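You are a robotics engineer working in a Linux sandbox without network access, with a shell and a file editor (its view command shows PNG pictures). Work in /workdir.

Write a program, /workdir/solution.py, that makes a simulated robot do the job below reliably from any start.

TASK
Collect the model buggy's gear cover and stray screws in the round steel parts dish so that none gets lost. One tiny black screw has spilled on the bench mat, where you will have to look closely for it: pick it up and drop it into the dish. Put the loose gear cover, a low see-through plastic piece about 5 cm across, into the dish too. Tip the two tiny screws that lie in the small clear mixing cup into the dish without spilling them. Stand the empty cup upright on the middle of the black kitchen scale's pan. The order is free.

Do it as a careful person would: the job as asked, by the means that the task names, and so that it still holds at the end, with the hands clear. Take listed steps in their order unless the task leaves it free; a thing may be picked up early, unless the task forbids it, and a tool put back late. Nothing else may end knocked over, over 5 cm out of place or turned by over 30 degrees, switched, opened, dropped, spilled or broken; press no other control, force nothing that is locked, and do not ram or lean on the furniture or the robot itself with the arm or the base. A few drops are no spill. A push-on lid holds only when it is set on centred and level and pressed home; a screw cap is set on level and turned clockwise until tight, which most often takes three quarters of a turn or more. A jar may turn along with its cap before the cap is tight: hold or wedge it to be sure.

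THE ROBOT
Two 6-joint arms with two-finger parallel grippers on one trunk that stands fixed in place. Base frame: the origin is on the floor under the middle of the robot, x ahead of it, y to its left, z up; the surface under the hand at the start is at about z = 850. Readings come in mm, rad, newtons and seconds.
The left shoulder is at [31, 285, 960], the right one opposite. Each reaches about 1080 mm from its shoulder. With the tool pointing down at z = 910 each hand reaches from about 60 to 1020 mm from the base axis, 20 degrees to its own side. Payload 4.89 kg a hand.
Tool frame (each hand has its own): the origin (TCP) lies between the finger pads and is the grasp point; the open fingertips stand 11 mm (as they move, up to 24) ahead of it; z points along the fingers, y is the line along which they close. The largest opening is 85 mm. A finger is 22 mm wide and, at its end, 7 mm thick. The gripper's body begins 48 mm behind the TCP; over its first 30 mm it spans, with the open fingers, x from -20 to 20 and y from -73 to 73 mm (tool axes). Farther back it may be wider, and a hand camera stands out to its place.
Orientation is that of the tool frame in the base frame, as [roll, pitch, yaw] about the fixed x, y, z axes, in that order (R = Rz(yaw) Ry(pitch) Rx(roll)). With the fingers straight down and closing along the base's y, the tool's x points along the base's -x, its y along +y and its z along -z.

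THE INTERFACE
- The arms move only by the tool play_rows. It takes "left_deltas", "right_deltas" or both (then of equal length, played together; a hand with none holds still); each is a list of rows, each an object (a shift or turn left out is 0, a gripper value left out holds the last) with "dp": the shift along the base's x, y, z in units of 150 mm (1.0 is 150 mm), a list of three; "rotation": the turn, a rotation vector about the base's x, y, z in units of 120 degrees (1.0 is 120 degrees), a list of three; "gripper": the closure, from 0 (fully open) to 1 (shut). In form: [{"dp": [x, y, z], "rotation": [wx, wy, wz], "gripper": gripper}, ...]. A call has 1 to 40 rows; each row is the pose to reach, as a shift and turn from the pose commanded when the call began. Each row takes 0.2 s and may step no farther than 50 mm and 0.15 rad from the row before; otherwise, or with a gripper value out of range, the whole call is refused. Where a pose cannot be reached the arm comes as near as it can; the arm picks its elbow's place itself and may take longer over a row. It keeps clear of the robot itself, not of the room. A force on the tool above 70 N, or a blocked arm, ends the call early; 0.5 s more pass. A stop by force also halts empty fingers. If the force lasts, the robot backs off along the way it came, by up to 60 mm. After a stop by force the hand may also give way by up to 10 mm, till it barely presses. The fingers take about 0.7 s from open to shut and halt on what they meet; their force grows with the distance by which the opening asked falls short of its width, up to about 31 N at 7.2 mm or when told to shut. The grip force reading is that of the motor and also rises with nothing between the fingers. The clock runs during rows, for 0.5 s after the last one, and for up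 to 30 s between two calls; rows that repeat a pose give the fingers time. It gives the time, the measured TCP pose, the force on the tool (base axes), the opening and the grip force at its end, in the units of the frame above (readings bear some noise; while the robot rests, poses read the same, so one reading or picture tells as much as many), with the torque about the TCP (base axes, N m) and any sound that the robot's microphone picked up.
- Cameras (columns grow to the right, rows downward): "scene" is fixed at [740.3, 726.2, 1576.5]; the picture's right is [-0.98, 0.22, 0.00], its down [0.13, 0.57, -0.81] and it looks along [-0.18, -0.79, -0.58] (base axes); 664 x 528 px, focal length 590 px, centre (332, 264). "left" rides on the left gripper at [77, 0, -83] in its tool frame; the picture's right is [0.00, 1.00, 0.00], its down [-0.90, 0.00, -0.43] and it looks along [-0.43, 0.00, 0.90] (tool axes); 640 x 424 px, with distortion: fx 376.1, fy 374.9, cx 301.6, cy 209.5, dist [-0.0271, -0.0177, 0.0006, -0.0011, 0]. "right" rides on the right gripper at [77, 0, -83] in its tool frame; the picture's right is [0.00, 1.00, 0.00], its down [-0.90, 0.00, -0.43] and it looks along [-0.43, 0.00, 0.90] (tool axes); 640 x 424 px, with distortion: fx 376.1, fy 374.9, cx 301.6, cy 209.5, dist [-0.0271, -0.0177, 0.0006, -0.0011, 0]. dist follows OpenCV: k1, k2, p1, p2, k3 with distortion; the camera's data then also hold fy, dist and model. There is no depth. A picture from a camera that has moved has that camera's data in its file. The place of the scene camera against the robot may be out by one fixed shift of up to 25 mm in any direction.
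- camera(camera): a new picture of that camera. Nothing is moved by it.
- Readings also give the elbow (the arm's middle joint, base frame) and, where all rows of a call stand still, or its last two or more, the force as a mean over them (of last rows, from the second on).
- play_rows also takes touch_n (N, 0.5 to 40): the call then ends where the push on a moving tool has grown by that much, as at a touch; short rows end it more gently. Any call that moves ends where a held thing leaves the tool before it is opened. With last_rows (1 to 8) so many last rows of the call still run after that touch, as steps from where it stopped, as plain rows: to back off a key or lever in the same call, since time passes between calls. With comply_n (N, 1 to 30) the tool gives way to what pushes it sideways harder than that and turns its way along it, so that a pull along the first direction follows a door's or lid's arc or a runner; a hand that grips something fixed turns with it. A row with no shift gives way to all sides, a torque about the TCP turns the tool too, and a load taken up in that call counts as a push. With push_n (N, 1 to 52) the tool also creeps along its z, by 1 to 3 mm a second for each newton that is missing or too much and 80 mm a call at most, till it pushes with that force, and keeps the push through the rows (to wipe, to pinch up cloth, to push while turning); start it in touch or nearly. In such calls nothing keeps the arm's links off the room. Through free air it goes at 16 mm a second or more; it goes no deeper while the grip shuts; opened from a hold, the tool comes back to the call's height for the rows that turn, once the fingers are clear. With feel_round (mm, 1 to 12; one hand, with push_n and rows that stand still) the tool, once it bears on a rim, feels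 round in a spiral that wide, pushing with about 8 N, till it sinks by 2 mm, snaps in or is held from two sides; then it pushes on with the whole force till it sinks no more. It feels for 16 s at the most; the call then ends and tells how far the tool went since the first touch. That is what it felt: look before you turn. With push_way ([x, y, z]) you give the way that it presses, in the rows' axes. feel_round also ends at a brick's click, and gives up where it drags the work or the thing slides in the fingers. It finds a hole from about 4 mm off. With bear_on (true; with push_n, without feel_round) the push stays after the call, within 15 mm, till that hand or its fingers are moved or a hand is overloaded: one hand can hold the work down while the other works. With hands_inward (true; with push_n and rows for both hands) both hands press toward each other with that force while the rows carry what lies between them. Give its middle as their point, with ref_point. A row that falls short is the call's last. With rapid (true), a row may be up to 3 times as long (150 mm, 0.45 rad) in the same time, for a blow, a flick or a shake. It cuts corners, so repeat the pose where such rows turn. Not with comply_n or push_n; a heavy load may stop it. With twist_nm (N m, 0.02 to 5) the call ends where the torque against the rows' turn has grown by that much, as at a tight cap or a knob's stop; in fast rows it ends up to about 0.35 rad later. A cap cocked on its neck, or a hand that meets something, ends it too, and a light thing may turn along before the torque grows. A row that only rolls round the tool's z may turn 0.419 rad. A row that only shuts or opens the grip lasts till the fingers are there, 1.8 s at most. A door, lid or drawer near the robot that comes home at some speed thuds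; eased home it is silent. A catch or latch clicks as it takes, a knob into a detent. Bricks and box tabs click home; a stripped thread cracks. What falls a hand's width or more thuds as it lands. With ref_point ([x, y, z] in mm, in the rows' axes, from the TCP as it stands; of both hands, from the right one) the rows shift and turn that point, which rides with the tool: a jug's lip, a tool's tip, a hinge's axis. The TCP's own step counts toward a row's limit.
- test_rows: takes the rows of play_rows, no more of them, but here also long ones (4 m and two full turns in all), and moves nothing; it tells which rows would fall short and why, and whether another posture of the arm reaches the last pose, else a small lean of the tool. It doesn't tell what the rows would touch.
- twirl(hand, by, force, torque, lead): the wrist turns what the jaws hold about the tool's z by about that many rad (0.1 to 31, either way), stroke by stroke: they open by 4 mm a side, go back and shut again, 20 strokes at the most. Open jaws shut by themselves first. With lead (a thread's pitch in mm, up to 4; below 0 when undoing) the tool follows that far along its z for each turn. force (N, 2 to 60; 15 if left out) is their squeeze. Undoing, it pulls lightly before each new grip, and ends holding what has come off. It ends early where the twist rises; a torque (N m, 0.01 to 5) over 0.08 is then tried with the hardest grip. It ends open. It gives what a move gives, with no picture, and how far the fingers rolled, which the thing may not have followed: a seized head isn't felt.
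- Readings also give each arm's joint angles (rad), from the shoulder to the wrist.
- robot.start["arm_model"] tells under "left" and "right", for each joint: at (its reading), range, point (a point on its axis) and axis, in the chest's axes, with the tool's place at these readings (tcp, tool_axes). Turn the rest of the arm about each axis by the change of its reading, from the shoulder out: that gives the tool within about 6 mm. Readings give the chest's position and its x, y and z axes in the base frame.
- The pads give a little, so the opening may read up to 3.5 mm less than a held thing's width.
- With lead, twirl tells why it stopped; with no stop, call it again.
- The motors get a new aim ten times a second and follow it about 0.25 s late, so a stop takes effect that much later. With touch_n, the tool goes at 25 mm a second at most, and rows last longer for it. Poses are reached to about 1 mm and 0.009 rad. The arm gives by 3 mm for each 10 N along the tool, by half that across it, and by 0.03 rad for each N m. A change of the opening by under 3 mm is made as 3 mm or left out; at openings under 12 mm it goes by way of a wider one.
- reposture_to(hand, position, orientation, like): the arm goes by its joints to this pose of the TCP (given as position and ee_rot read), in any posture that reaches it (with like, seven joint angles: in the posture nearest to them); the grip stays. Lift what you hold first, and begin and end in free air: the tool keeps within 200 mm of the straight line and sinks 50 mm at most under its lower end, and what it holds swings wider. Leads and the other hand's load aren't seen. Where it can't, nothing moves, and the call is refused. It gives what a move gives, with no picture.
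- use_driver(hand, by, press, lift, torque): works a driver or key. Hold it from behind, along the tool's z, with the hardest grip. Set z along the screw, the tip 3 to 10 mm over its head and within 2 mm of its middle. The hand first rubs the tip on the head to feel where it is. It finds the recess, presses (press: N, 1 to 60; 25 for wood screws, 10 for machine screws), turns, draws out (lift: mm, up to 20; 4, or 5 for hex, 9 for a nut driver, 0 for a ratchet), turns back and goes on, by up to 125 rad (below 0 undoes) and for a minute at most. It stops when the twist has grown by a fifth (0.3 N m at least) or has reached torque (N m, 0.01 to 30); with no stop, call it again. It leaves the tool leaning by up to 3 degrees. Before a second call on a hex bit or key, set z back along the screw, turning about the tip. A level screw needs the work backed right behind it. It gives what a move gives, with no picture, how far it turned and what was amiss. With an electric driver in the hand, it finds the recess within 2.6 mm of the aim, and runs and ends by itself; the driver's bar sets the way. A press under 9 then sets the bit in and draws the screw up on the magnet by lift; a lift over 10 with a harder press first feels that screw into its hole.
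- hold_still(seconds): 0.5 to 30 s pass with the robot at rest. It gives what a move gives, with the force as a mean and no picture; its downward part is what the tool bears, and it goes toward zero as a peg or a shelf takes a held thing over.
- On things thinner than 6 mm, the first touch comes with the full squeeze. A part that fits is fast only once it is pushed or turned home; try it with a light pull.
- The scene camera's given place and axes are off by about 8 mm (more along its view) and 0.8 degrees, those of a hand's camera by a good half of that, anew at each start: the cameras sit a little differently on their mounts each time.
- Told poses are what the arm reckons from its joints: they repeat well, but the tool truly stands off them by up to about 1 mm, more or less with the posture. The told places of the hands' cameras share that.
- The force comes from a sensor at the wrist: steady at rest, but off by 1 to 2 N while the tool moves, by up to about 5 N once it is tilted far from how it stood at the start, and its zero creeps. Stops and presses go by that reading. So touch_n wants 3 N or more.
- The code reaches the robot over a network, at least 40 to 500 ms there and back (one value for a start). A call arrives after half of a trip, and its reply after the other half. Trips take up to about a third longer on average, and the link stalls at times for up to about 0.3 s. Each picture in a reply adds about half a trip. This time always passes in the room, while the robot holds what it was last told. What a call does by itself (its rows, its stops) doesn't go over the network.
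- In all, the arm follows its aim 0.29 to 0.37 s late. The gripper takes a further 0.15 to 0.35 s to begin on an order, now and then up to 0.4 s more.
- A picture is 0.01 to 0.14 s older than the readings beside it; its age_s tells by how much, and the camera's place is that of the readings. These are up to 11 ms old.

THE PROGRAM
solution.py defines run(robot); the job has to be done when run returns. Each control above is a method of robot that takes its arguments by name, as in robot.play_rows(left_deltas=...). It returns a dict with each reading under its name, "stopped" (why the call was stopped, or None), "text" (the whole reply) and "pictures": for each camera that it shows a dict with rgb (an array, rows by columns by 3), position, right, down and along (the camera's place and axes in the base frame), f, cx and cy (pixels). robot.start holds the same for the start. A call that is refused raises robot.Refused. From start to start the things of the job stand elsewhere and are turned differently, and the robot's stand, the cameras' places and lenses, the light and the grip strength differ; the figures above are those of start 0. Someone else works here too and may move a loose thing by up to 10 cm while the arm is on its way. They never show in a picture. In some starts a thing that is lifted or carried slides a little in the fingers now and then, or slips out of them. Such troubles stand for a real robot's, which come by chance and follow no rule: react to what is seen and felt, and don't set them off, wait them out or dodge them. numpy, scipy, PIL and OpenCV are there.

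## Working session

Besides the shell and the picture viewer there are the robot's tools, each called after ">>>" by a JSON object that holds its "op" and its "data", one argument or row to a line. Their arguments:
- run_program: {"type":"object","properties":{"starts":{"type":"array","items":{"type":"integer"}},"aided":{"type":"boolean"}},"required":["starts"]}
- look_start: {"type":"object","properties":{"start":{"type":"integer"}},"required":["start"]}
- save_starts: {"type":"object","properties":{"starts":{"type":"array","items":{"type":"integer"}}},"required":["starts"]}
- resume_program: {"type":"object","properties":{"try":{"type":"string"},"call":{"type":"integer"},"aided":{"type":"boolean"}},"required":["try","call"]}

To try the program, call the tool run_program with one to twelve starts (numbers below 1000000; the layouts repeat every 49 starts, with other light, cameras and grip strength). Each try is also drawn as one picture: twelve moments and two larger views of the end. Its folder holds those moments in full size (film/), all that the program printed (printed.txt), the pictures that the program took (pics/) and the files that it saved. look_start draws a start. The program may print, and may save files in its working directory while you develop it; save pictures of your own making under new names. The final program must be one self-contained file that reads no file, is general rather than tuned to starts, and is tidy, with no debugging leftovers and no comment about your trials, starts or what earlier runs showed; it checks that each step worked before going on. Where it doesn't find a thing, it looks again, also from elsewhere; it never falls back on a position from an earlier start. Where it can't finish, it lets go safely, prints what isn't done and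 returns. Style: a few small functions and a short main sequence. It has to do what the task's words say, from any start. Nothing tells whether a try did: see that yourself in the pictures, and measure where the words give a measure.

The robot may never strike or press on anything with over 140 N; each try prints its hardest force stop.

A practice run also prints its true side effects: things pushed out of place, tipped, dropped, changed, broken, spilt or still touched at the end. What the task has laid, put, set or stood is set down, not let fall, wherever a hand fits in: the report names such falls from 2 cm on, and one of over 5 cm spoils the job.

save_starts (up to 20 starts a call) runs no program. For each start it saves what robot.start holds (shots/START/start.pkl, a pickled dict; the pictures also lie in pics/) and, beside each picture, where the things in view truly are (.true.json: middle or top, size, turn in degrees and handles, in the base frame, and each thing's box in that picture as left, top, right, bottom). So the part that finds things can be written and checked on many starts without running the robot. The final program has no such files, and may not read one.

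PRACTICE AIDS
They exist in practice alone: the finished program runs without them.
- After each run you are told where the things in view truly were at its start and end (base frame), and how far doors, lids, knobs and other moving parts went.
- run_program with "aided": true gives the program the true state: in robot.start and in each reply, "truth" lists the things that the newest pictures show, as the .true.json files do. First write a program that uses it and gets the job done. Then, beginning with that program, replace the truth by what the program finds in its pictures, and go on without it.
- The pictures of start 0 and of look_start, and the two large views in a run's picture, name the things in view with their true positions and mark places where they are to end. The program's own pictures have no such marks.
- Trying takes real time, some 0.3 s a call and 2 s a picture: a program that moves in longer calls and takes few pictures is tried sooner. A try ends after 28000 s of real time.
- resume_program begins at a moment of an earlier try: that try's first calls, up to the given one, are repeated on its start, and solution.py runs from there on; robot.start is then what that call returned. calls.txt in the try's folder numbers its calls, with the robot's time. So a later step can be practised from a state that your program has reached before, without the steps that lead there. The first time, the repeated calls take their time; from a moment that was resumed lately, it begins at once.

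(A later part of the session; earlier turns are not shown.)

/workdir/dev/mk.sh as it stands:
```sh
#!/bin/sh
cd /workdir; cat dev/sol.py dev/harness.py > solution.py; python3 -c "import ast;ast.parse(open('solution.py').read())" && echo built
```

```bash
cd /workdir; sed -n 330,620p dev/sol.py
```

```text
def screws_on_floor(view, centre, radius, height, least):
    """Round dark spots on the light floor of the dish or the cup."""
    points = grid(centre, radius + 8, 0.5)
    grey = view.flat(points, height)[0].mean(2)
    xx, yy, xy = (2.8 ** 2 * ndi.gaussian_filter(grey, 2.8, order) for order in ((2, 0), (0, 2), (1, 1)))
    hollow = (xx + yy) / 2 - np.hypot((xx - yy) / 2, xy)
    return peaks(hollow * (distance(points, centre) < radius), points, least, 11)


def outline(body, eye, height, bands):
    """The bands inside and outside the outline of a resting body, as an eye sees it on a level plane."""
    shade = eye[:2] + (body[:, :2] - eye[:2]) * (eye[2] - height) / (eye[2] - body[:, 2:] + body[:, 2].min())
    hull = cv2.convexHull(np.round(8 * (shade[:, ::-1] + 56)).astype(np.int32))
    inside = cv2.fillConvexPoly(np.zeros((113, 113), np.uint8), hull, 1, shift=3) > 0
    return inside & ~ndi.binary_erosion(inside, None, bands[0]), ~inside & ndi.binary_dilation(inside, None, bands[1])


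def best_lie(views, near, radius, floor, circles, lies, bands, darken=1):
    """The score, [x, y, angle] and tilt at which a light body, spanned by circles (x, radius, z), best fits the views."""
    hull = np.array([[x + r * np.cos(t), r * np.sin(t), z] for x, r, z in circles for t in np.arange(0, 6.3, 0.2)])
    points, height, fits = grid(near, radius + 55, 1), 0.44 * np.ptp(hull[:, 2]), []
    flats = [view.flat(points, floor + height) for view in views]
    greys = [np.where(seen, ndi.minimum_filter(rgb.mean(2), darken), np.median(rgb[seen])) for rgb, seen in flats]
    for angle, tilt in lies:
        body = Rot.from_euler('yz', [tilt, angle]).apply(hull)
        regions = [outline(body, view.frame()[0] - [*near[:2], MAT + floor], height, bands) for view in views]
        score = np.mean([over(grey, inner) - over(grey, outer) for grey, (inner, outer) in zip(greys, regions)], 0)
        score[distance(points, near) > radius] = -1
        fits.append((score.max(), np.r_[points.reshape(-1, 2)[score.argmax()], angle], tilt))
    return max(fits, key=lambda fit: fit[0])


def cup_lie(views, near, floor):
    lies = [(0, 0), (0, np.pi)] + [(angle, LYING) for angle in np.radians(range(0, 360, 10))]
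    for radius in (55, 14):
        score, near, tilt = best_lie(views, near, radius, floor, [(0, 17, -27.5), (0, 22.5, 27.5)], lies, (3, 3))
    return score, near, tilt


def cover_lie(view, near):
    circles = [(-5.5, 19.5, 0), (-5.5, 17.5, 11), (16, 12, 0), (16, 9.5, 11)]
    return best_lie([view], near, 16, 0, circles, [(angle, 0) for angle in np.radians(range(0, 360, 10))], (30, 12), 3)[1]


def cover_in_dish(view, dish):
    """Whether the dish's smooth floor shows more fine edges than a few screws can make."""
    points = grid(dish, 64, 0.5)
    grey = view.flat(points, DISH_FLOOR + 4)[0].mean(2)
    edges = blur(np.abs(blur(grey, 1) - blur(grey, 2)), 1) > 0.01
    return edges[distance(points, dish) < 52].mean() > 0.06


# ---------------------------------------------------------------- moving

class Hand:
    def __init__(self, robot, name, side, places):
        self.robot, self.name, self.side, self.places = robot, name, side, places
        self.base, self.mount = np.array([60.0, 420.0 * side]), np.zeros(6)
        self.load = self.taken_at = None
        self.read(robot.start)

    def read(self, reply):
        self.axes = Rot.from_euler('xyz', reply[self.name + '_ee_rot']).as_matrix()
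        heading = np.arctan2(-self.axes[0, 1], self.axes[1, 1])
        lean = np.arctan2(self.axes[:2, 2] @ unit(heading), -self.axes[2, 2])
        self.pose = np.r_[reply[self.name + '_position'], heading, lean]
        self.opening = reply[self.name + '_grip_width']

    @property
    def bulk(self):
        return self.load.bulk if self.load else 0

    def look(self):
        picture = self.robot.camera(camera=self.name)['pictures'][self.name]
        return View(picture, self.mount, self.opening, self.bulk)

    def outward(self, point):
        return np.arctan2(point[1] - self.base[1], point[0] - self.base[0])

    def reaches(self, pose):
        """Whether upper arm and forearm span the way from the shoulder to the wrist."""
        z = tool_axes(*pose[3:])[:, 2]
        wrist = pose[:3] - 242 * z
        radius = max(distance(wrist, self.base), 128)
        tilt = np.arctan2(z[:2] @ unit(self.outward(wrist) + self.side * np.arcsin(127 / radius)), -z[2])
        return np.hypot(np.sqrt(radius ** 2 - 127 ** 2) - 100 * np.cos(tilt), wrist[2] - 960 - 100 * np.sin(tilt)) < 813

    def leaned(self, pose):
        """The pose with as much more lean as the arm needs to reach it."""
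        pose = np.array(pose, float)
        while not self.reaches(pose) and pose[4] < 0.7:
            pose[4] += 0.02
        return pose

    def row(self, pose):
        rotation = Rot.from_matrix(tool_axes(*pose[3:]) @ self.axes.T).as_rotvec()
        return {'dp': list((pose - self.pose)[:3] / 150), 'rotation': list(rotation / np.radians(120))}

    def play(self, rows, **limits):
        """Play rows and tell whether they ended at a touch; any other stop is a mishap."""
        try:
            reply = self.robot.play_rows(**{self.name + '_deltas': rows}, **limits)
        except self.robot.Refused as refusal:
            raise Mishap(f'a move was refused: {refusal}') from None
        self.read(reply)
        stop = reply['stopped'] or ''
        if self.load and ('left the tool' in stop or self.opening < self.load.widths[0] - 1):
            raise Mishap(f'the {self.unload()} slipped out of the fingers')
        if stop and 'as was asked' not in stop:
            raise Mishap(stop)
        return bool(stop)

    def move(self, *way, step=40, turn=0.12, **limits):
        """Go along straight lines through poses; True if a touch ended the move."""
        for slack in (0.2, 3, 3, 3, 4):
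            if all(np.linalg.norm((pose - self.pose) * [1, 1, 1, 50, 50]) < slack for pose in way):
                return False
            poses = subdivide([self.pose, *way], step, turn)
            rows = [self.row(pose) for pose in poses[:38]]
            if self.play(rows + rows[-1:], **limits):
                return True
            way = poses[38:] or poses[-1:]
        raise Mishap('the arm cannot reach its place')

    def unload(self):
        """Take the load to lie under the fingers from now on, and give its name."""
        grip, self.load = self.load, None
        self.places[grip.name] = np.r_[(self.pose[:3] + self.axes @ grip.point)[:2], 0]
        return grip.name

    def set_opening(self, opening):
        self.play([{'gripper': 1 - opening / OPEN}] * 4)


class Bench:
    """The two hands, and what is known of the things on the bench."""

    def __init__(self, robot):
        self.places, self.grabs = Places(), Counter()
        self.hands = [Hand(robot, 'left', 1, self.places), Hand(robot, 'right', -1, self.places)]
        self.surveys, self.tops = [], np.zeros(CHART.shape[:2])
        self.possible = {name: np.ones(CHART.shape[:2], bool) for name in THINGS}
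        self.screws, self.poured = [], False

    def survey(self):
        """Picture the whole bench from above with both hands, and map it."""
        views = []
        for hand in self.hands:
            self.park()
            for x, y, z, heading in SURVEY:
                hand.move(hand.leaned([x, y * hand.side, z, heading * hand.side, 0]))
                views.append(hand.look())
            calibrate(views[-len(SURVEY):])
        self.surveys.append(views)
        self.tops = skyline(views)
        kept = {'cup': self.places['cup']} if self.floor('cup') else {}
        self.places.clear()
        self.places.update(kept)
        for name in THINGS:
            if name in kept or self.sight(name, views):
                self.tops[self.footprint(name, 14)] = 0

    def sight(self, name, views, near=(0, 0), radius=np.inf):
        """Note where the views show a thing, apart from the others; False if they don't show it."""
        allowed = self.possible[name] & (distance(CHART, near) < radius)
        if name in ('cup', 'cover'):
            for other in self.places.keys() - {name, 'screw'}:
                allowed &= ~self.footprint(other, 10)
        place = find(name, views, allowed)
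        if place is not None:
            self.places[name] = place
        return place is not None

    def near(self, name, other, margin=0):
        """Whether a thing is thought to lie on another one, or within a margin of it."""
        return {name, other} <= self.places.keys() and chart_value(self.footprint(other, margin), self.places[name][None])[0]

    def floor(self, name):
        return PAN_HEIGHT if self.near(name, 'scale') else 0

    def footprint(self, name, margin=0):
        place = self.places[name]
        if name == 'scale':
            return box(220 + 2 * margin, 170 + 2 * margin, place[2], CHART - place[:2])
        return distance(CHART, place) < margin + {'dish': 76, 'cup': 23, 'cover': 26}[name]

    def heights(self, spread, without=()):
        """The height of all that stands on the mat, widened by a spread."""
        tops = self.tops.copy()
        for name, top in (('scale', PAN_HEIGHT + 3), ('cover', 20), ('dish', DISH_RIM), ('cup', CUP_HEIGHT + self.floor('cup'))):
            if name in self.places and name not in without:
                tops[self.footprint(name)] = top
        return MAT + cv2.dilate(tops, ring(0, spread, grid((0, 0), spread, CELL)).astype(np.uint8))

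    def hand_for(self, *points):
        """The hand that is nearer to the points; the other one is parked."""
        hand = min(self.hands, key=lambda h: max(distance(p, h.base) for p in points))
        self.park(but=hand)
        return hand

    def park(self, but=None):
        for hand in self.hands:
            home = np.array([260, 540 * hand.side, 1200, 0, 0], float)
            if hand is not but and distance(hand.pose, home) > 10:
                self.hover(hand, home)

    def hover(self, hand, goal):
        """Go across to the goal or to a point above it, clear of all things; a load stays low."""
        heights, hull = self.heights(16), gripper_hull(hand.opening)
        via = [self.detour(hand.pose, goal)] if hand.load and distance(hand.pose, goal) > 150 else []
        way = np.array([hand.pose, *subdivide([hand.pose, *via, goal], 10, 0.04)])
        safe = np.array([pose[2] - clearance(pose, hull, heights) + 20 + hand.bulk / 3 for pose in way])
        if hand.load:
            way[:, 2] = np.maximum(ndi.maximum_filter(safe, 9), min(hand.pose[2], goal[2]))
        else:
            way[:, 2] = np.maximum(safe.max(), way[:, 2])
        if way[0, 2] > hand.pose[2] + 5:
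            hand.move(hand.leaned(way[0]))
        hand.move(*map(hand.leaned, way[::-3][::-1]))

    def detour(self, start, goal):
        """A pose to carry a thing by, so that it stays over bare mat as far as it can."""
        cluttered, middle = (self.heights(24) > MAT).astype(float), (start + goal) / 2
        points, parts = grid(middle[:2], 150, 25).reshape(-1, 2), np.linspace(0, 1, 40)[:, None, None]
        cost = sum(distance(points, end) * (1 + 5 * chart_value(cluttered, end[:2] + parts * (points - end[:2])).mean(0))
                   for end in (start, goal))
        return np.r_[points[np.argmin(cost)], middle[2:]]

    def look_at(self, hand, point, reach, turn=0.0):
        """Picture a point of the mat from about `reach` mm above, or from higher where things stand."""
        heights, heading = self.heights(16), hand.outward(point) + turn
        slant = 0.16 if hand.bulk > 20 else 0.25
        eye = CAMERA + np.array([-np.sin(slant), 0, np.cos(slant)]) * np.arange(reach, 500, 20)[:, None]
        poses = [aimed(hand, np.r_[point[:2], MAT], tool_point, heading) for tool_point in eye]
        clear = [p for p in poses if hand.reaches(p) and clearance(p, gripper_hull(hand.opening), heights) > 12 + hand.bulk / 2]
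        if not clear:
            raise Mishap('there is no room to look from')
        self.hover(hand, clear[0])
        hand.move(clear[0])
        return hand.look()

    def locate(self, hand, name, turn=0.0):
        """Look at a thing from close by until it is seen where it was thought to be."""
        reach, aims = THINGS[name][2:]
        for side in turn + np.array([0, 0.3, -0.3, 0.15, -0.15]):
            thought = self.places[name]
            views = [self.look_at(hand, thought[:2] + aim * unit(hand.outward(thought) + side), reach, side) for aim in aims]
            if not self.sight(name, views, thought, 130):
                self.search(hand, name, thought)
            elif distance(self.places[name], thought) < 9:
                return views[-1]
        self.possible[name] &= distance(CHART, thought) > 20
        raise Missing(f'the {name} is not seen clearly')

    def search(self, hand, name, near):
        """Look for a thing from higher up and from three sides of a point."""
        aims = [near[:2] + 70 * unit(hand.outward(near) + side) for side in (-1.6, np.pi, 1.6)]
        if not self.sight(name, [self.look_at(hand, aim, 340) for aim in aims], near, 220):
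            raise Missing(f'the {name} is not where it was looked for')


def clearance(pose, hull, heights):
    points = pose[:3] + hull @ tool_axes(*pose[3:]).T
    return np.min(points[:, 2] - chart_value(heights, points))


def aimed(hand, point, tool_point, heading, lean=0.0):
    """The pose with the least lean that brings a point of the tool to a point of the room."""
    while True:
        pose = np.r_[point - tool_axes(heading, lean) @ tool_point, heading, lean]
        if hand.reaches(pose) or lean > 0.7:
            return pose
        lean += 0.01


def grip_plans(bench, hand, grip, place, floor=0, lean=0.0):
    """The poses in which a hand can hold a thing at a place, each with a cost for want of room, lean and skew."""
    without = [grip.name, 'dish'] if floor == DISH_FLOOR else [grip.name]
    maps = [bench.heights(spread, without) for spread in (4, 10, 18, 28)]
    point = np.r_[place[:2], MAT + floor + grip.height]
    for turn in np.radians(range(-90, 91, 10)):
        pose = aimed(hand, point, grip.point, hand.outward(place) + turn, lean)
        if grip is COVER:  # leaning pads reach below the top of its low wall only near their corner
            pose = aimed(hand, point + np.sin(pose[4]) * np.r_[15 * unit(pose[3]), 11.5], grip.point, *pose[3:])
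        if grip is SCREW:  # leaning pads come down to the mat only near their corner; level ones do all along
            pose[:3] += tool_axes(*pose[3:])[:, 0] * np.clip(0.55 / max(np.sin(pose[4]), 1e-3) - 2, 0, grip.point[0])
        room = [clearance(pose, gripper_hull(grip.wide), heights) - 8 * (grip is CUP) for heights in maps]
        skew = 0 if grip.name == 'cup' else abs(np.sin(pose[3] - place[2]))
        if hand.reaches(pose):
            yield -np.minimum(room, 0).sum() + (200 if grip is SCREW else 60) * pose[4] + 4 * abs(turn) + 10 * skew, pose
```

```bash
cd /workdir; sed -n 620,950p dev/sol.py; cat dev/harness.py; cat dev/sum.sh
```

```text
def grip_pose(bench, hand, grip, place, floor=0, lean=0.0):
    plans = list(grip_plans(bench, hand, grip, place, floor, lean))
    if not plans:
        raise Mishap(f'the {grip.name} is out of reach')
    return min(plans, key=lambda plan: plan[0])[1]


def hand_to_fetch(bench, grip, place):
    """The hand that can best take a thing from a place to the dish; the other one is parked."""
    def cost(hand):
        way = max(distance(point, hand.base) for point in (place, bench.places['dish']))
        return way / 10 + min((plan[0] for plan in grip_plans(bench, hand, grip, place)), default=np.inf)

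    hand = min(bench.hands, key=cost)
    bench.park(but=hand)
    return hand


def pick_up(bench, hand, grip, pose):
    bench.grabs[grip.name] += 1
    bench.hover(hand, pose)
    hand.set_opening(grip.wide)
    if hand.move(pose + (8 if grip is SCREW else 0) * UP, step=5, touch_n=4):
        raise Mishap(f'the fingers met something on their way to the {grip.name}')
    if grip is SCREW:
        hand.move(pose - 6 * UP, step=1.5, touch_n=3)
        hand.move(hand.pose - 0.8 * UP)
    hand.set_opening(grip.tight)
    if not grip.widths[0] < hand.opening < grip.widths[1]:
        raise Mishap(f'the fingers have no sound hold of the {grip.name}')
    hand.load, hand.taken_at = grip, hand.pose
    bench.places.pop(grip.name, None)
    if grip is not SCREW:  # from now on, look-alikes that have stood on the bench all along are ruled out
        bench.possible[grip.name] &= bench.tops < 12
    hand.move(hand.pose + 6 * UP, step=1.5)


def set_down(bench, hand, pose):
    """Lower what the hand holds until it rests, let go and rise."""
    bench.hover(hand, pose)
    if hand.move(pose + 18 * UP, step=5, touch_n=4):
        raise Mishap(f'the {hand.load.name} met something on its way down')
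    hand.move(pose - 16 * UP, step=1.5, touch_n=3)
    let_go(hand)


def let_go(hand):
    if hand.load:
        hand.unload()
    hand.set_opening(min(hand.opening + 16, OPEN))
    hand.move(hand.leaned(hand.pose + 55 * UP), step=15)
    hand.set_opening(OPEN)


def recover(bench):
    """After a mishap: put back what is still held, and clear the hands."""
    for hand in bench.hands:
        if hand.load:
            with suppress(Mishap):
                set_down(bench, hand, hand.taken_at)
        if hand.opening < OPEN - 3:
            with suppress(Mishap):
                let_go(hand)


# ---------------------------------------------------------------- the steps

def count_screws(bench, wanted):
    """Whether the dish shows so many screws, seen from up to three sides."""
    hand = bench.hand_for(bench.places['dish'])
    for turn in (0, 0.9, -0.9):
        view = bench.look_at(hand, bench.places['dish'], 200, turn) if turn else bench.locate(hand, 'dish')
        bench.screws = screws_on_floor(view, bench.places['dish'], 64, DISH_FLOOR + 2, 0.11)
        if len(bench.screws) >= wanted:
            return True
    return False


def screw_spots(bench):
    """Where to look closely: where a screw was left, else where the mat has changed or shows a speck."""
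    if 'screw' in bench.places:
        yield bench.places['screw'][:2], FAINT
        return
    if len(bench.surveys) > 1:
        yield from ((spot, FAINT) for spot in screws_on_mat(bench.surveys[-1], FINE_CHART, 1.3, bench.surveys[0])[:5])
    yield from ((spot, CLEAR) for spot in screws_on_mat(bench.surveys[-1], FINE_CHART, 0.7)[:5 * len(bench.surveys)])


def seek_screw(bench, hand, spot, least):
    """Where two close views agree on a screw: a clear one, or right at the spot a fainter one."""
    def specks(near, reach, turn):
        points = grid(near, 128, 0.5)
        return screws_on_mat([bench.look_at(hand, near, reach, turn)], points, np.where(distance(points, spot) < 10, least, CLEAR))

    with suppress(Mishap):
        for speck in specks(spot, 180, 0)[:2]:
            for screw in specks(speck, 145, 0.3):
                if distance(screw, speck) < 6:
                    return screw


def fetch_screw(bench):
    """Find a screw on the mat and drop it into the dish from just above its floor; False if none is found."""
    for spot, least in screw_spots(bench):
        hand = hand_to_fetch(bench, SCREW, np.r_[spot, 0])
        screw = seek_screw(bench, hand, spot, least)
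        if screw is not None:
            break
    else:
        return False
    bench.places['screw'] = np.r_[screw, hand.outward(screw) + (0, 0.7, -0.7)[bench.grabs['screw'] % 3]]
    pick_up(bench, hand, SCREW, grip_pose(bench, hand, SCREW, bench.places['screw']))
    bench.locate(hand, 'dish')
    dish = bench.places['dish']
    point = np.r_[dish[:2] + 22 * unit(hand.outward(dish)), MAT + DISH_FLOOR + 6]
    pose = aimed(hand, point, SCREW.point, hand.outward(dish))
    bench.hover(hand, pose)
    hand.move(pose, step=5, touch_n=4)
    let_go(hand)
    return True


def collect_screw(bench):
    if bench.near('screw', 'dish', 60) and count_screws(bench, 1):
        return
    if not fetch_screw(bench):
        raise Missing('the spilled screw was not found')
    if not count_screws(bench, 1):
        raise Mishap('the spilled screw is not seen in the dish')


def find_pan(bench, hand):
    bench.locate(hand, 'scale')
    return bench.places['scale'][:2] + PAN_AHEAD * pan_way(bench.places['scale'], bench.surveys[-1])


def cup_spots(bench, hand):
    """Where to look for the cup: where it was left, on the mat round there, and all over the scale."""
    if 'cup' in bench.places:
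        left = bench.places['cup']
        yield left
        with suppress(Missing):
            bench.places['cup'] = left
            bench.search(hand, 'cup', left)
            yield bench.places['cup']
    scale = bench.places['scale']
    for along, across in product((-60, 0, 60), (-35, 35)):
        yield np.r_[scale[:2] + along * unit(scale[2]) + across * unit(scale[2] + np.pi / 2), 0]


def view_cup(bench, hand):
    """Look at the cup from two sides, note its place, and give its tilt and the views."""
    for near in cup_spots(bench, hand):
        bench.places['cup'] = near
        views = [bench.look_at(hand, near, 220, turn) for turn in (-0.4, 0.4)]
        score, bench.places['cup'], tilt = cup_lie(views, near, bench.floor('cup'))
        if score > (0.36 if bench.floor('cup') else 0.26):
            return tilt, views
    del bench.places['cup']
    raise Missing('the cup is not where it was left')


def turn_cup(bench, hand, tilt):
    """Give a fallen cup a quarter turn: from its mouth onto its side, or from its side onto its foot."""
    place, floor = bench.places['cup'], bench.floor('cup')
    if tilt > LYING:
        pick_up(bench, hand, FALLEN_CUP, grip_pose(bench, hand, FALLEN_CUP, place, floor + 7, CUP_LEAN))
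        set_down(bench, hand, grip_pose(bench, hand, FALLEN_CUP, place, floor, CUP_LEAN + LYING - np.pi))
    else:
        heading = hand.outward(place) + np.arctan(np.tan(place[2] - hand.outward(place)))
        way, point = np.cos(heading - place[2]), np.r_[place[:2], MAT + floor + FALLEN_CUP.height]
        pick_up(bench, hand, FALLEN_CUP, aimed(hand, point, FALLEN_CUP.point, heading, way * (CUP_LEAN - LYING)))
        set_down(bench, hand, grip_pose(bench, hand, FALLEN_CUP, place, floor + 7, way * CUP_LEAN))


def pour(bench, hand):
    """Bring the cup upright over the dish, tip it there with its lip low, and right it again."""
    dish, turn = bench.places['dish'], 1.2 * hand.side
    bench.hover(hand, np.r_[dish[:2], MAT, hand.outward(dish) + turn, CUP_LEAN])
    bench.locate(hand, 'dish', turn)
    dish = bench.places['dish']
    heading = hand.outward(dish) + hand.side * np.pi / 2
    pose = np.r_[dish[:2] - 15 * unit(heading), MAT + 76, heading, CUP_LEAN - POUR_TILT]
    above = np.r_[pose[:2], pose[2] + 40, heading, 0]
    bench.hover(hand, above)
    hand.move(above, np.r_[pose[:4], CUP_LEAN - np.pi / 2], step=20, turn=0.1)
    hand.move(pose, turn=0.05)
    hand.play([{}] * 6)
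    bench.poured = True
    hand.move(above, np.r_[above[:4], CUP_LEAN])


def cup_is_done(bench, hand, pan):
    """Whether the cup stands empty on the middle of the pan; a fallen cup is turned up first."""
    tilt, views = view_cup(bench, hand)
    if tilt:
        turn_cup(bench, hand, tilt)
        raise Mishap('the cup had fallen over')
    if bench.floor('cup') and all(screws_on_floor(view, bench.places['cup'], 16, PAN_HEIGHT + 3, 0.05) for view in views):
        bench.poured = False
    return bench.poured and distance(bench.places['cup'], pan) < 12


def empty_cup(bench):
    hand = bench.hand_for(bench.places['dish'])
    pan = find_pan(bench, hand)
    if not bench.grabs['cup']:
        bench.locate(hand, 'cup')
    elif cup_is_done(bench, hand, pan):
        return
    pick_up(bench, hand, CUP, grip_pose(bench, hand, CUP, bench.places['cup'], bench.floor('cup'), CUP_LEAN))
    if not bench.poured:
        pour(bench, hand)
    set_down(bench, hand, grip_pose(bench, hand, CUP, pan, PAN_HEIGHT, CUP_LEAN))
    if not cup_is_done(bench, hand, find_pan(bench, hand)):
        raise Mishap('the cup does not stand empty on the middle of the pan')


def check_pour(bench):
    if count_screws(bench, 3):
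        return
    bench.survey()
    if fetch_screw(bench):
        raise Mishap('a screw lay on the mat')
    print(f'Only {len(bench.screws)} screws can be told apart in the dish, but none is seen on the mat.')


def holds_cover(bench):
    hand = bench.hand_for(bench.places['dish'])
    view = bench.locate(hand, 'dish')
    dish = bench.places['dish']
    return cover_in_dish(view, dish) or any(cover_in_dish(bench.look_at(hand, dish, 200, turn), dish) for turn in (0.9, -0.9))


def collect_cover(bench):
    if bench.grabs['cover'] and bench.near('cover', 'dish', 60) and holds_cover(bench):
        return
    hand = hand_to_fetch(bench, COVER, bench.places['cover'])
    bench.places['cover'] = cover_lie(bench.locate(hand, 'cover'), bench.places['cover'])
    lean = grip_pose(bench, hand, COVER, bench.places['dish'], DISH_FLOOR)[4]
    pick_up(bench, hand, COVER, grip_pose(bench, hand, COVER, bench.places['cover'], lean=lean))
    bench.locate(hand, 'dish')
    spots = [bench.places['dish'][:2] + 14 * unit(angle) for angle in np.radians(range(0, 360, 30))]
    spot = max(spots, key=lambda s: min([distance(s, screw) for screw in bench.screws], default=0))
    set_down(bench, hand, grip_pose(bench, hand, COVER, np.r_[spot, hand.outward(spot)], DISH_FLOOR, hand.taken_at[4]))
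    if not holds_cover(bench):
        raise Mishap('the cover is not seen in the dish')


def attempt(bench, step, tries=10):
    """Try a step until its own checks pass, with a new survey whenever something is missing."""
    unmapped = not bench.surveys
    for _ in range(tries):
        try:
            if unmapped:
                bench.survey()
                unmapped = False
            return step(bench)
        except Mishap as mishap:
            print(f'{step.__name__}: {mishap}')
            unmapped |= isinstance(mishap, Missing)
            recover(bench)
    print(f'Not done: {step.__name__}.')


def run(robot):
    bench = Bench(robot)
    for step in (collect_screw, empty_cup, check_pour, collect_cover):
        attempt(bench, step)
    attempt(bench, empty_cup)  # only looks, unless the cup has been moved meanwhile
    with suppress(Mishap):
        bench.park()


# ======== development harness
import pickle as _pk, traceback as _tb, builtins as _bi
np.set_printoptions(precision=1, suppress=True, linewidth=200)
_LOG, _PICS, _T, _NOW = [], [], {}, [0.0]
_NAMES = {'dish': 'steel parts dish', 'cup': 'mixing cup', 'cover': 'clear gear cover', 'scale': 'kitchen scale', 'screw': 'motor screw'}
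def _log(*a): _LOG.append('%6.1f p%d ' % (_NOW[0], len(_PICS)) + ' '.join(str(x) for x in a))
def print(*a): _log('##', *a); _bi.print('%.0fs' % _NOW[0], *a)
def _err(name, p):
    t = _T.get(_NAMES[name]); return None if t is None or p is None else np.round(np.asarray(p[:2]) - t['centre'][:2], 1)
class _Robot:
    def __init__(s, r): s.r, s.start, s.Refused = r, r.start, r.Refused; s.note(r.start)
    def note(s, rep):
        for t in rep.get('truth') or []: _T[t['name']] = t
        _NOW[0] = rep.get('time_s', _NOW[0])
        if rep.get('stopped') and 'as was asked' not in rep['stopped']: _log('STOP', rep['stopped'], rep['left_position'], rep['right_position'])
        for k in rep:
            if 'sound' in k or 'heard' in k: _log('SOUND', rep[k])
        s.last = rep; return rep
    def __getattr__(s, n): return lambda **k: s.note(getattr(s.r, n)(**k))
def _wrap(owner, name, after):
    f = owner[name] if isinstance(owner, dict) else getattr(owner, name)
    def g(*a, **k):
        r = f(*a, **k); after(r, *a, **k); return r
    g.__name__ = name
    owner.__setitem__(name, g) if isinstance(owner, dict) else setattr(owner, name, g)
def _deg(p): return np.r_[p[:3], np.degrees(p[3:])].round()
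_G = globals()
_wrap(Hand, 'look', lambda v, h: _PICS.append(dict(pic=v.picture, mount=h.mount, opening=h.opening, bulk=h.bulk, hand=h.name, pose=h.pose, truth=h.robot.last.get('truth'))))
_wrap(Hand, 'move', lambda r, h, *w, **k: (r or np.linalg.norm(w[-1][:3]-h.pose[:3]) > 2) and _log('touch' if r else 'short', _deg(w[-1]), _deg(h.pose)))
_wrap(Hand, 'set_opening', lambda r, h, o: o < 40 and _log('grip', o, h.opening))
_wrap(_G, 'calibrate', lambda r, v: _log('mount', v[0].mount))
_wrap(_G, 'find', lambda r, n, v, al: _log('find', n, len(v), r, 'score %.2f' % max((s*al).max() for s, _ in THINGS[n][0](v)), 'err', _err(n, r)))
_TOP = [0]
_wrap(_G, 'peaks', lambda r, sc, p, l, a: _TOP.__setitem__(0, np.sort(sc[(sc == ndi.maximum_filter(sc, a))])[::-1][:3].round(3).tolist()))
_wrap(_G, 'screws_on_mat', lambda r, v, p, l, e=(): _log('specks', len(v), 'diff' if e else np.min(l), *r[:3], np.round(_TOP[0], 1), 'err', _err('screw', r[0] if r else None)))
_wrap(_G, 'screws_on_floor', lambda r, v, c, rad, h, l: _log('floor', rad, *[p - c[:2] for p in r], ['%.2f' % t for t in _TOP[0]]))
_wrap(_G, 'cup_lie', lambda r, v, p, f: _log('cup lie', 'floor', f, '%.2f' % r[0], r[1], round(np.degrees(r[2])), 'err', _err('cup', r[1]), 'true', {k: _T.get('mixing cup', {}).get(k) for k in ('tilt', 'yaw')}))
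_wrap(_G, 'cover_in_dish', lambda r, v, p: _log('cover in dish', r))
_wrap(_G, 'grip_pose', lambda r, b, h, n, p, *a, **k: _log('grip pose', n.name, h.name, _deg(r), 'turn', round(np.degrees(r[3]-h.outward(p))), [round(clearance(r, gripper_hull(n.wide), b.heights(s, without=[n.name]))) for s in (4, 10, 18, 28)]))
_wrap(Bench, 'detour', lambda r, b, s, g: _log('detour', s[:2], r[:2], g[:2]))
_run = run
def run(robot):
    try: _run(_Robot(robot))
    except Exception: _bi.print(_tb.format_exc())
    finally:
        _bi.print('end %.0fs %d pics' % (_NOW[0], len(_PICS)))
        open('log.txt', 'w').write('\n'.join(_LOG) + '\n'); _pk.dump(_PICS, open('views.pkl', 'wb'))
_wrap(_G, 'cover_lie', lambda r, v, p: _log('cover lie', r, 'err', _err('cover', r), 'angle err', 'clear gear cover' in _T and round((np.degrees(r[2]) - _T['clear gear cover']['yaw'] - 47 + 180) % 360 - 180)))
#!/bin/sh
# short digest of logs
for d in /workdir/runs/$1_*; do echo "== $d"; grep -E "$2" $d/log.txt | cut -c1-${3:-150}; done
```

```bash
cd /workdir; dev/mk.sh
```

```text
built
```

>>> {"op": "run_program", "data": {
  "starts": [57,51,58,59,60,62,64,68],
  "aided": true
}}

```text
start 57: the program ran to its end; ended at 313 s after 158 calls; force stops 0; side effects: none; picture: runs/023_start57/film.png
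truly, at the start (base frame, mm): steel parts dish middle [646.0, -195.0, 871.0], turned -172.0 degrees; clear gear cover middle [1002.0, 22.0, 858.0], turned 53.0 degrees; mixing cup middle [691.0, 35.0, 878.0], turned -95.0 degrees; kitchen scale pan top [608.0, 190.0, 868.0], turned -90.0 degrees; kitchen scale tare button middle [504.0, 135.0, 869.0], slid to -0.0 (shut 0.0, open 2.0); kitchen scale middle [590.0, 190.0, 859.0], turned -90.0 degrees
truly, at the end (base frame, mm): steel parts dish middle [646.0, -195.0, 871.0], turned -172.0 degrees; clear gear cover middle [654.0, -203.0, 873.0], turned -9.0 degrees; mixing cup middle [609.0, 191.0, 896.0], turned -82.0 degrees; kitchen scale pan top [608.0, 190.0, 868.0], turned -90.0 degrees
truly, parts that move: kitchen scale tare button slides from 0 (shut) to 2 (open) mm: -0 at the start, -0 to -0 on the way, -0 at the end; steering knuckle turns from -25 (shut) to 25 (open) degrees: -0 at the start, -0 to -0 on the way, -0 at the end; servo tester switch slides from 0 (shut) to 8 (open) mm: 0 at the start, 0 to 0 on the way, 0 at the end; servo tester knob turns from -70 (shut) to 70 (open) degrees: -0 at the start, -0 to -0 on the way, -0 at the end; front suspension arm turns from -2 (shut) to 11 (open) degrees: -0.1 at the start, -0.1 to -0.1 on the way, -0.1 at the end; tie rod slides from -7 (shut) to 7 (open) mm: -0 at the start, -0 to -0 on the way, -0 at the end; steering bellcrank turns from -25 (shut) to 25 (open) degrees: -0 at the start, -0 to -0 on the way, -0 at the end; front suspension arm turns from -2 (shut) to 11 (open) degrees: -0.1 at the start, -0.1 to -0.1 on the way, -0.1 at the end
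end 313s 45 pics

start 51: the program ran to its end; ended at 349 s after 161 calls; force stops 0; side effects: none; picture: runs/023_start51/film.png
truly, at the start (base frame, mm): steel parts dish middle [461.0, -41.0, 871.0], turned 178.0 degrees; clear gear cover middle [984.0, 34.0, 858.0], turned 101.0 degrees; mixing cup middle [555.0, 84.0, 878.0], turned 45.0 degrees; kitchen scale pan top [508.0, 240.0, 868.0], turned -90.0 degrees; kitchen scale middle [490.0, 240.0, 859.0], turned -90.0 degrees; kitchen scale tare button middle [404.0, 185.0, 869.0], slid to -0.0 (shut 0.0, open 2.0); ribbed front wheel middle [688.0, 298.0, 877.0], turned -3.0 degrees; steering knuckle middle [688.0, 292.0, 877.0], turned to -0.0 degrees (shut -25.0, open 25.0); front suspension arm middle [686.0, 264.0, 875.0], turned to -0.1 degrees (shut -2.0, open 11.0); tie rod middle [702.0, 269.0, 877.0], slid to -0.0 (shut -7.0, open 7.0); front suspension arm middle [688.0, 187.0, 875.0], turned to -0.1 degrees (shut -2.0, open 11.0); steering rack middle [702.0, 226.0, 870.0], slid to -0.0 (shut -7.0, open 7.0); steering bellcrank middle [714.0, 236.0, 872.0], turned to -0.0 degrees (shut -25.0, open 25.0); steering knuckle middle [690.0, 160.0, 877.0], turned to -0.0 degrees (shut -25.0, open 25.0); tie rod middle [705.0, 182.0, 877.0], slid to -0.0 (shut -7.0, open 7.0); steering bellcrank middle [715.0, 216.0, 872.0], turned to -0.0 degrees (shut -25.0, open 25.0)
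truly, at the end (base frame, mm): motor screw middle [486.0, -68.0, 866.0], turned 41.0 degrees; steel parts dish middle [461.0, -41.0, 871.0], turned 178.0 degrees; clear gear cover middle [455.0, -55.0, 874.0], turned 84.0 degrees; mixing cup middle [509.0, 241.0, 896.0], turned -42.0 degrees; cover screw middle [478.0, -54.0, 866.0], turned 161.0 degrees; cover screw middle [467.0, -36.0, 866.0], turned -174.0 degrees; kitchen scale pan top [508.0, 240.0, 868.0], turned -90.0 degrees
truly, parts that move: kitchen scale tare button slides from 0 (shut) to 2 (open) mm: -0 at the start, -0 to -0 on the way, -0 at the end; steering knuckle turns from -25 (shut) to 25 (open) degrees: -0 at the start, -0 to -0 on the way, -0 at the end; front suspension arm turns from -2 (shut) to 11 (open) degrees: -0.1 at the start, -0.1 to -0.1 on the way, -0.1 at the end; tie rod slides from -7 (shut) to 7 (open) mm: -0 at the start, -0 to -0 on the way, -0 at the end; front suspension arm turns from -2 (shut) to 11 (open) degrees: -0.1 at the start, -0.1 to -0.1 on the way, -0.1 at the end; steering rack slides from -7 (shut) to 7 (open) mm: -0 at the start, -0 to -0 on the way, -0 at the end; steering bellcrank turns from -25 (shut) to 25 (open) degrees: -0 at the start, -0 to -0 on the way, -0 at the end; steering knuckle turns from -25 (shut) to 25 (open) degrees: -0 at the start, -0 to -0 on the way, -0 at the end
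end 349s 45 pics

start 58: the program ran to its end; ended at 333 s after 158 calls; force stops 0; side effects: none; picture: runs/023_start58/film.png
truly, at the start (base frame, mm): steel parts dish middle [434.0, -242.0, 871.0], turned -108.0 degrees; clear gear cover middle [982.0, 200.0, 858.0], turned -91.0 degrees; mixing cup middle [463.0, 39.0, 878.0], turned -125.0 degrees; kitchen scale pan top [508.0, 190.0, 868.0], turned -90.0 degrees; kitchen scale tare button middle [404.0, 135.0, 869.0], slid to -0.0 (shut 0.0, open 2.0); kitchen scale middle [490.0, 190.0, 859.0], turned -90.0 degrees
truly, at the end (base frame, mm): motor screw middle [465.0, -230.0, 866.0], turned 32.0 degrees; steel parts dish middle [434.0, -242.0, 871.0], turned -108.0 degrees; clear gear cover middle [434.0, -231.0, 874.0], turned -127.0 degrees; mixing cup middle [510.0, 191.0, 896.0], turned -126.0 degrees; cover screw middle [441.0, -260.0, 865.0], turned -5.0 degrees; cover screw middle [429.0, -253.0, 866.0], turned -110.0 degrees; kitchen scale pan top [508.0, 190.0, 868.0], turned -90.0 degrees
truly, parts that move: kitchen scale tare button slides from 0 (shut) to 2 (open) mm: -0 at the start, -0 to -0 on the way, -0 at the end; steering knuckle turns from -25 (shut) to 25 (open) degrees: -0 at the start, -0 to -0 on the way, -0 at the end; servo tester switch slides from 0 (shut) to 8 (open) mm: 0 at the start, 0 to 0 on the way, 0 at the end; front suspension arm turns from -2 (shut) to 11 (open) degrees: -0.1 at the start, -0.1 to -0.1 on the way, -0.1 at the end; servo tester knob turns from -70 (shut) to 70 (open) degrees: -0 at the start, -0 to -0 on the way, -0 at the end; front suspension arm turns from -2 (shut) to 11 (open) degrees: -0.1 at the start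, -0.1 to -0.1 on the way, -0.1 at the end; steering bellcrank turns from -25 (shut) to 25 (open) degrees: -0 at the start, -0 to -0 on the way, -0 at the end; steering bellcrank turns from -25 (shut) to 25 (open) degrees: -0 at the start, -0 to -0 on the way, -0 at the end
end 333s 44 pics

start 59: the program ran to its end; ended at 324 s after 156 calls; force stops 0; side effects: none; picture: runs/023_start59/film.png
truly, at the start (base frame, mm): steel parts dish middle [562.0, -425.0, 871.0], turned 138.0 degrees; clear gear cover middle [945.0, -161.0, 858.0], turned 163.0 degrees; mixing cup middle [499.0, -44.0, 878.0], turned 44.0 degrees; kitchen scale pan top [558.0, 190.0, 868.0], turned -90.0 degrees; battery pack middle [710.0, -310.0, 858.0], turned -102.0 degrees; pliers middle [688.0, 608.0, 858.0], turned -84.0 degrees
truly, at the end (base frame, mm): steel parts dish middle [562.0, -425.0, 871.0], turned 138.0 degrees; clear gear cover middle [562.0, -410.0, 873.0], turned -132.0 degrees; mixing cup middle [559.0, 190.0, 896.0], turned 54.0 degrees; kitchen scale pan top [558.0, 190.0, 868.0], turned -90.0 degrees
truly, parts that move: kitchen scale tare button slides from 0 (shut) to 2 (open) mm: -0 at the start, -0 to -0 on the way, -0 at the end; servo tester switch slides from 0 (shut) to 8 (open) mm: 0 at the start, 0 to 0 on the way, 0 at the end; servo tester knob turns from -70 (shut) to 70 (open) degrees: -0 at the start, -0 to -0 on the way, -0 at the end; front suspension arm turns from -2 (shut) to 11 (open) degrees: -0.1 at the start, -0.1 to -0.1 on the way, -0.1 at the end; tie rod slides from -7 (shut) to 7 (open) mm: -0 at the start, -0 to -0 on the way, -0 at the end; steering bellcrank turns from -25 (shut) to 25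 (open) degrees: -0 at the start, -0 to -0 on the way, -0 at the end; front suspension arm turns from -2 (shut) to 11 (open) degrees: -0.1 at the start, -0.1 to -0.1 on the way, -0.1 at the end; front suspension arm turns from -2 (shut) to 11 (open) degrees: -0.1 at the start, -0.1 to -0.1 on the way, -0.1 at the end
end 324s 44 pics

start 60: the program ran to its end; ended at 491 s after 207 calls; force stops 0; side effects: none; picture: runs/023_start60/film.png
truly, at the start (base frame, mm): steel parts dish middle [497.0, -229.0, 871.0], turned -41.0 degrees; clear gear cover middle [816.0, 110.0, 858.0], turned 180.0 degrees; mixing cup middle [534.0, -47.0, 878.0], turned 12.0 degrees; kitchen scale pan top [558.0, 240.0, 868.0], turned -90.0 degrees; kitchen scale tare button middle [454.0, 185.0, 869.0], slid to -0.0 (shut 0.0, open 2.0); kitchen scale middle [540.0, 240.0, 859.0], turned -90.0 degrees; battery pack middle [710.0, -260.0, 858.0], turned -102.0 degrees; front suspension arm middle [736.0, 264.0, 875.0], turned to -0.1 degrees (shut -2.0, open 11.0); battery pack middle [715.0, -330.0, 858.0], turned -10.0 degrees; ribbed front wheel middle [738.0, 298.0, 877.0], turned -3.0 degrees; front suspension arm middle [738.0, 187.0, 875.0], turned to -0.1 degrees (shut -2.0, open 11.0); steering knuckle middle [740.0, 159.0, 877.0], turned to -0.0 degrees (shut -25.0, open 25.0); ribbed front wheel middle [740.0, 150.0, 877.0], turned 0.0 degrees; tie rod middle [755.0, 182.0, 877.0], slid to -0.0 (shut -7.0, open 7.0); steering bellcrank middle [764.0, 236.0, 872.0], turned to -0.0 degrees (shut -25.0, open 25.0); steering bellcrank middle [765.0, 216.0, 872.0], turned to -0.0 degrees (shut -25.0, open 25.0)
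truly, at the end (base frame, mm): motor screw middle [516.0, -258.0, 866.0], turned 34.0 degrees; steel parts dish middle [497.0, -229.0, 871.0], turned -41.0 degrees; clear gear cover middle [484.0, -214.0, 873.0], turned 95.0 degrees; mixing cup middle [557.0, 236.0, 896.0], turned 28.0 degrees; cover screw middle [505.0, -237.0, 865.0], turned -59.0 degrees; cover screw middle [502.0, -240.0, 866.0], turned -104.0 degrees; kitchen scale pan top [558.0, 240.0, 868.0], turned -90.0 degrees
truly, parts that move: kitchen scale tare button slides from 0 (shut) to 2 (open) mm: -0 at the start, -0 to -0 on the way, -0 at the end; front suspension arm turns from -2 (shut) to 11 (open) degrees: -0.1 at the start, -0.1 to -0.1 on the way, -0.1 at the end; front suspension arm turns from -2 (shut) to 11 (open) degrees: -0.1 at the start, -0.1 to -0.1 on the way, -0.1 at the end; steering knuckle turns from -25 (shut) to 25 (open) degrees: -0 at the start, -0 to -0 on the way, -0 at the end; tie rod slides from -7 (shut) to 7 (open) mm: -0 at the start, -0 to -0 on the way, -0 at the end; steering bellcrank turns from -25 (shut) to 25 (open) degrees: -0 at the start, -0 to -0 on the way, -0 at the end; steering bellcrank turns from -25 (shut) to 25 (open) degrees: -0 at the start, -0 to -0 on the way, -0 at the end; front suspension arm turns from -2 (shut) to 11 (open) degrees: -0.1 at the start, -0.1 to -0.1 on the way, -0.1 at the end
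144s collect_screw: the fingers have no sound hold of the screw
177s collect_screw: the fingers have no sound hold of the screw
210s collect_screw: the fingers have no sound hold of the screw
end 491s 50 pics

start 62: the program ran to its end; ended at 577 s after 250 calls; force stops 0; side effects: none; picture: runs/023_start62/film.png
truly, at the start (base frame, mm): steel parts dish middle [528.0, -293.0, 871.0], turned 107.0 degrees; clear gear cover middle [693.0, -1.0, 858.0], turned -6.0 degrees; mixing cup middle [515.0, -153.0, 878.0], turned 171.0 degrees; kitchen scale pan top [558.0, 140.0, 868.0], turned -90.0 degrees; kitchen scale tare button middle [454.0, 85.0, 869.0], slid to -0.0 (shut 0.0, open 2.0); kitchen scale middle [540.0, 140.0, 859.0], turned -90.0 degrees
truly, at the end (base frame, mm): steel parts dish middle [528.0, -293.0, 871.0], turned 107.0 degrees; clear gear cover middle [531.0, -309.0, 872.0], turned -52.0 degrees; mixing cup middle [555.0, 140.0, 896.0], turned -94.0 degrees; kitchen scale pan top [558.0, 140.0, 868.0], turned -90.0 degrees
truly, parts that move: kitchen scale tare button slides from 0 (shut) to 2 (open) mm: -0 at the start, -0 to -0 on the way, -0 at the end; servo tester switch slides from 0 (shut) to 8 (open) mm: 0 at the start, 0 to 0 on the way, 0 at the end; servo tester knob turns from -70 (shut) to 70 (open) degrees: -0 at the start, -0 to -0 on the way, -0 at the end; steering knuckle turns from -25 (shut) to 25 (open) degrees: -0 at the start, -0 to -0 on the way, -0 at the end; front suspension arm turns from -2 (shut) to 11 (open) degrees: -0.1 at the start, -0.1 to -0.1 on the way, -0.1 at the end; steering bellcrank turns from -25 (shut) to 25 (open) degrees: -0 at the start, -0 to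 -0 on the way, -0 at the end; pit stand turntable turns from 0 (shut) to 360 (open) degrees: 30 at the start, 30 to 30 on the way, 30 at the end; tie rod slides from -7 (shut) to 7 (open) mm: -0 at the start, -0 to -0 on the way, -0 at the end
317s empty_cup: the fingers have no sound hold of the cup
356s empty_cup: the fingers met something on their way to the cup
397s empty_cup: the fingers have no sound hold of the cup
end 576s 65 pics

start 64: the program ran to its end; ended at 348 s after 174 calls; force stops 0; side effects: none; picture: runs/023_start64/film.png
truly, at the start (base frame, mm): steel parts dish middle [427.0, -169.0, 871.0], turned 75.0 degrees; clear gear cover middle [951.0, -61.0, 858.0], turned -110.0 degrees; mixing cup middle [468.0, 145.0, 878.0], turned 38.0 degrees; kitchen scale pan top [458.0, 290.0, 868.0], turned -90.0 degrees; kitchen scale middle [440.0, 290.0, 859.0], turned -90.0 degrees; front suspension arm middle [636.0, 314.0, 875.0], turned to -0.1 degrees (shut -2.0, open 11.0); kitchen scale tare button middle [354.0, 235.0, 869.0], slid to -0.0 (shut 0.0, open 2.0); front suspension arm middle [638.0, 237.0, 875.0], turned to -0.1 degrees (shut -2.0, open 11.0); steering knuckle middle [638.0, 342.0, 877.0], turned to -0.0 degrees (shut -25.0, open 25.0); ribbed front wheel middle [638.0, 348.0, 877.0], turned -3.0 degrees; steering knuckle middle [640.0, 210.0, 877.0], turned to -0.0 degrees (shut -25.0, open 25.0); tie rod middle [652.0, 319.0, 877.0], slid to -0.0 (shut -7.0, open 7.0); ribbed front wheel middle [640.0, 200.0, 877.0], turned 0.0 degrees; tie rod middle [655.0, 232.0, 877.0], slid to -0.0 (shut -7.0, open 7.0); steering bellcrank middle [664.0, 286.0, 872.0], turned to -0.0 degrees (shut -25.0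, open 25.0); steering bellcrank middle [665.0, 266.0, 872.0], turned to -0.0 degrees (shut -25.0, open 25.0)
truly, at the end (base frame, mm): motor screw middle [437.0, -186.0, 866.0], turned 21.0 degrees; steel parts dish middle [427.0, -169.0, 871.0], turned 75.0 degrees; clear gear cover middle [413.0, -163.0, 873.0], turned -96.0 degrees; mixing cup middle [460.0, 290.0, 896.0], turned 37.0 degrees; kitchen scale pan top [458.0, 290.0, 868.0], turned -90.0 degrees
truly, parts that move: front suspension arm turns from -2 (shut) to 11 (open) degrees: -0.1 at the start, -0.1 to -0.1 on the way, -0.1 at the end; kitchen scale tare button slides from 0 (shut) to 2 (open) mm: -0 at the start, -0 to -0 on the way, -0 at the end; front suspension arm turns from -2 (shut) to 11 (open) degrees: -0.1 at the start, -0.1 to -0.1 on the way, -0.1 at the end; steering knuckle turns from -25 (shut) to 25 (open) degrees: -0 at the start, -0 to -0 on the way, -0 at the end; steering knuckle turns from -25 (shut) to 25 (open) degrees: -0 at the start, -0 to -0 on the way, -0 at the end; tie rod slides from -7 (shut) to 7 (open) mm: -0 at the start, -0 to -0 on the way, -0 at the end; steering bellcrank turns from -25 (shut) to 25 (open) degrees: -0 at the start, -0 to -0 on the way, -0 at the end; steering bellcrank turns from -25 (shut) to 25 (open) degrees: -0 at the start, -0 to -0 on the way, -0 at the end
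120s collect_screw: the fingers have no sound hold of the screw
end 348s 46 pics

start 68: the program ran to its end; ended at 398 s after 174 calls; force stops 0; side effects: none; picture: runs/023_start68/film.png
truly, at the start (base frame, mm): steel parts dish middle [454.0, -168.0, 871.0], turned 12.0 degrees; clear gear cover middle [699.0, 64.0, 858.0], turned -71.0 degrees; mixing cup middle [460.0, 86.0, 878.0], turned -61.0 degrees; kitchen scale pan top [508.0, 240.0, 868.0], turned -90.0 degrees; kitchen scale middle [490.0, 240.0, 859.0], turned -90.0 degrees; kitchen scale tare button middle [404.0, 185.0, 869.0], slid to -0.0 (shut 0.0, open 2.0); front suspension arm middle [686.0, 264.0, 875.0], turned to -0.1 degrees (shut -2.0, open 11.0); steering knuckle middle [688.0, 291.0, 877.0], turned to -0.0 degrees (shut -25.0, open 25.0); ribbed front wheel middle [688.0, 298.0, 877.0], turned -3.0 degrees; tie rod middle [702.0, 268.0, 877.0], slid to -0.0 (shut -7.0, open 7.0); front suspension arm middle [688.0, 187.0, 875.0], turned to -0.1 degrees (shut -2.0, open 11.0); steering knuckle middle [690.0, 159.0, 877.0], turned to -0.0 degrees (shut -25.0, open 25.0); ribbed front wheel middle [690.0, 150.0, 877.0], turned 0.0 degrees; tie rod middle [705.0, 182.0, 877.0], slid to -0.0 (shut -7.0, open 7.0); steering bellcrank middle [714.0, 236.0, 872.0], turned to -0.0 degrees (shut -25.0, open 25.0); steering bellcrank middle [715.0, 216.0, 872.0], turned to -0.0 degrees (shut -25.0, open 25.0)
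truly, at the end (base frame, mm): motor screw middle [469.0, -187.0, 866.0], turned -50.0 degrees; steel parts dish middle [454.0, -168.0, 871.0], turned 12.0 degrees; clear gear cover middle [450.0, -157.0, 875.0], turned -88.0 degrees; mixing cup middle [508.0, 238.0, 896.0], turned -57.0 degrees; cover screw middle [461.0, -177.0, 866.0], turned -54.0 degrees; cover screw middle [450.0, -183.0, 865.0], turned 37.0 degrees; kitchen scale pan top [508.0, 240.0, 868.0], turned -90.0 degrees
truly, parts that move: kitchen scale tare button slides from 0 (shut) to 2 (open) mm: -0 at the start, -0 to -0 on the way, -0 at the end; front suspension arm turns from -2 (shut) to 11 (open) degrees: -0.1 at the start, -0.1 to -0.1 on the way, -0.1 at the end; steering knuckle turns from -25 (shut) to 25 (open) degrees: -0 at the start, -0 to -0 on the way, -0 at the end; tie rod slides from -7 (shut) to 7 (open) mm: -0 at the start, -0 to -0 on the way, -0 at the end; front suspension arm turns from -2 (shut) to 11 (open) degrees: -0.1 at the start, -0.1 to -0.1 on the way, -0.1 at the end; steering knuckle turns from -25 (shut) to 25 (open) degrees: -0 at the start, -0 to -0 on the way, -0 at the end; steering bellcrank turns from -25 (shut) to 25 (open) degrees: -0 at the start, -0 to -0 on the way, -0 at the end; steering bellcrank turns from -25 (shut) to 25 (open) degrees: -0 at the start, -0 to -0 on the way, -0 at the end
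136s collect_screw: the fingers have no sound hold of the screw
end 398s 46 pics
```

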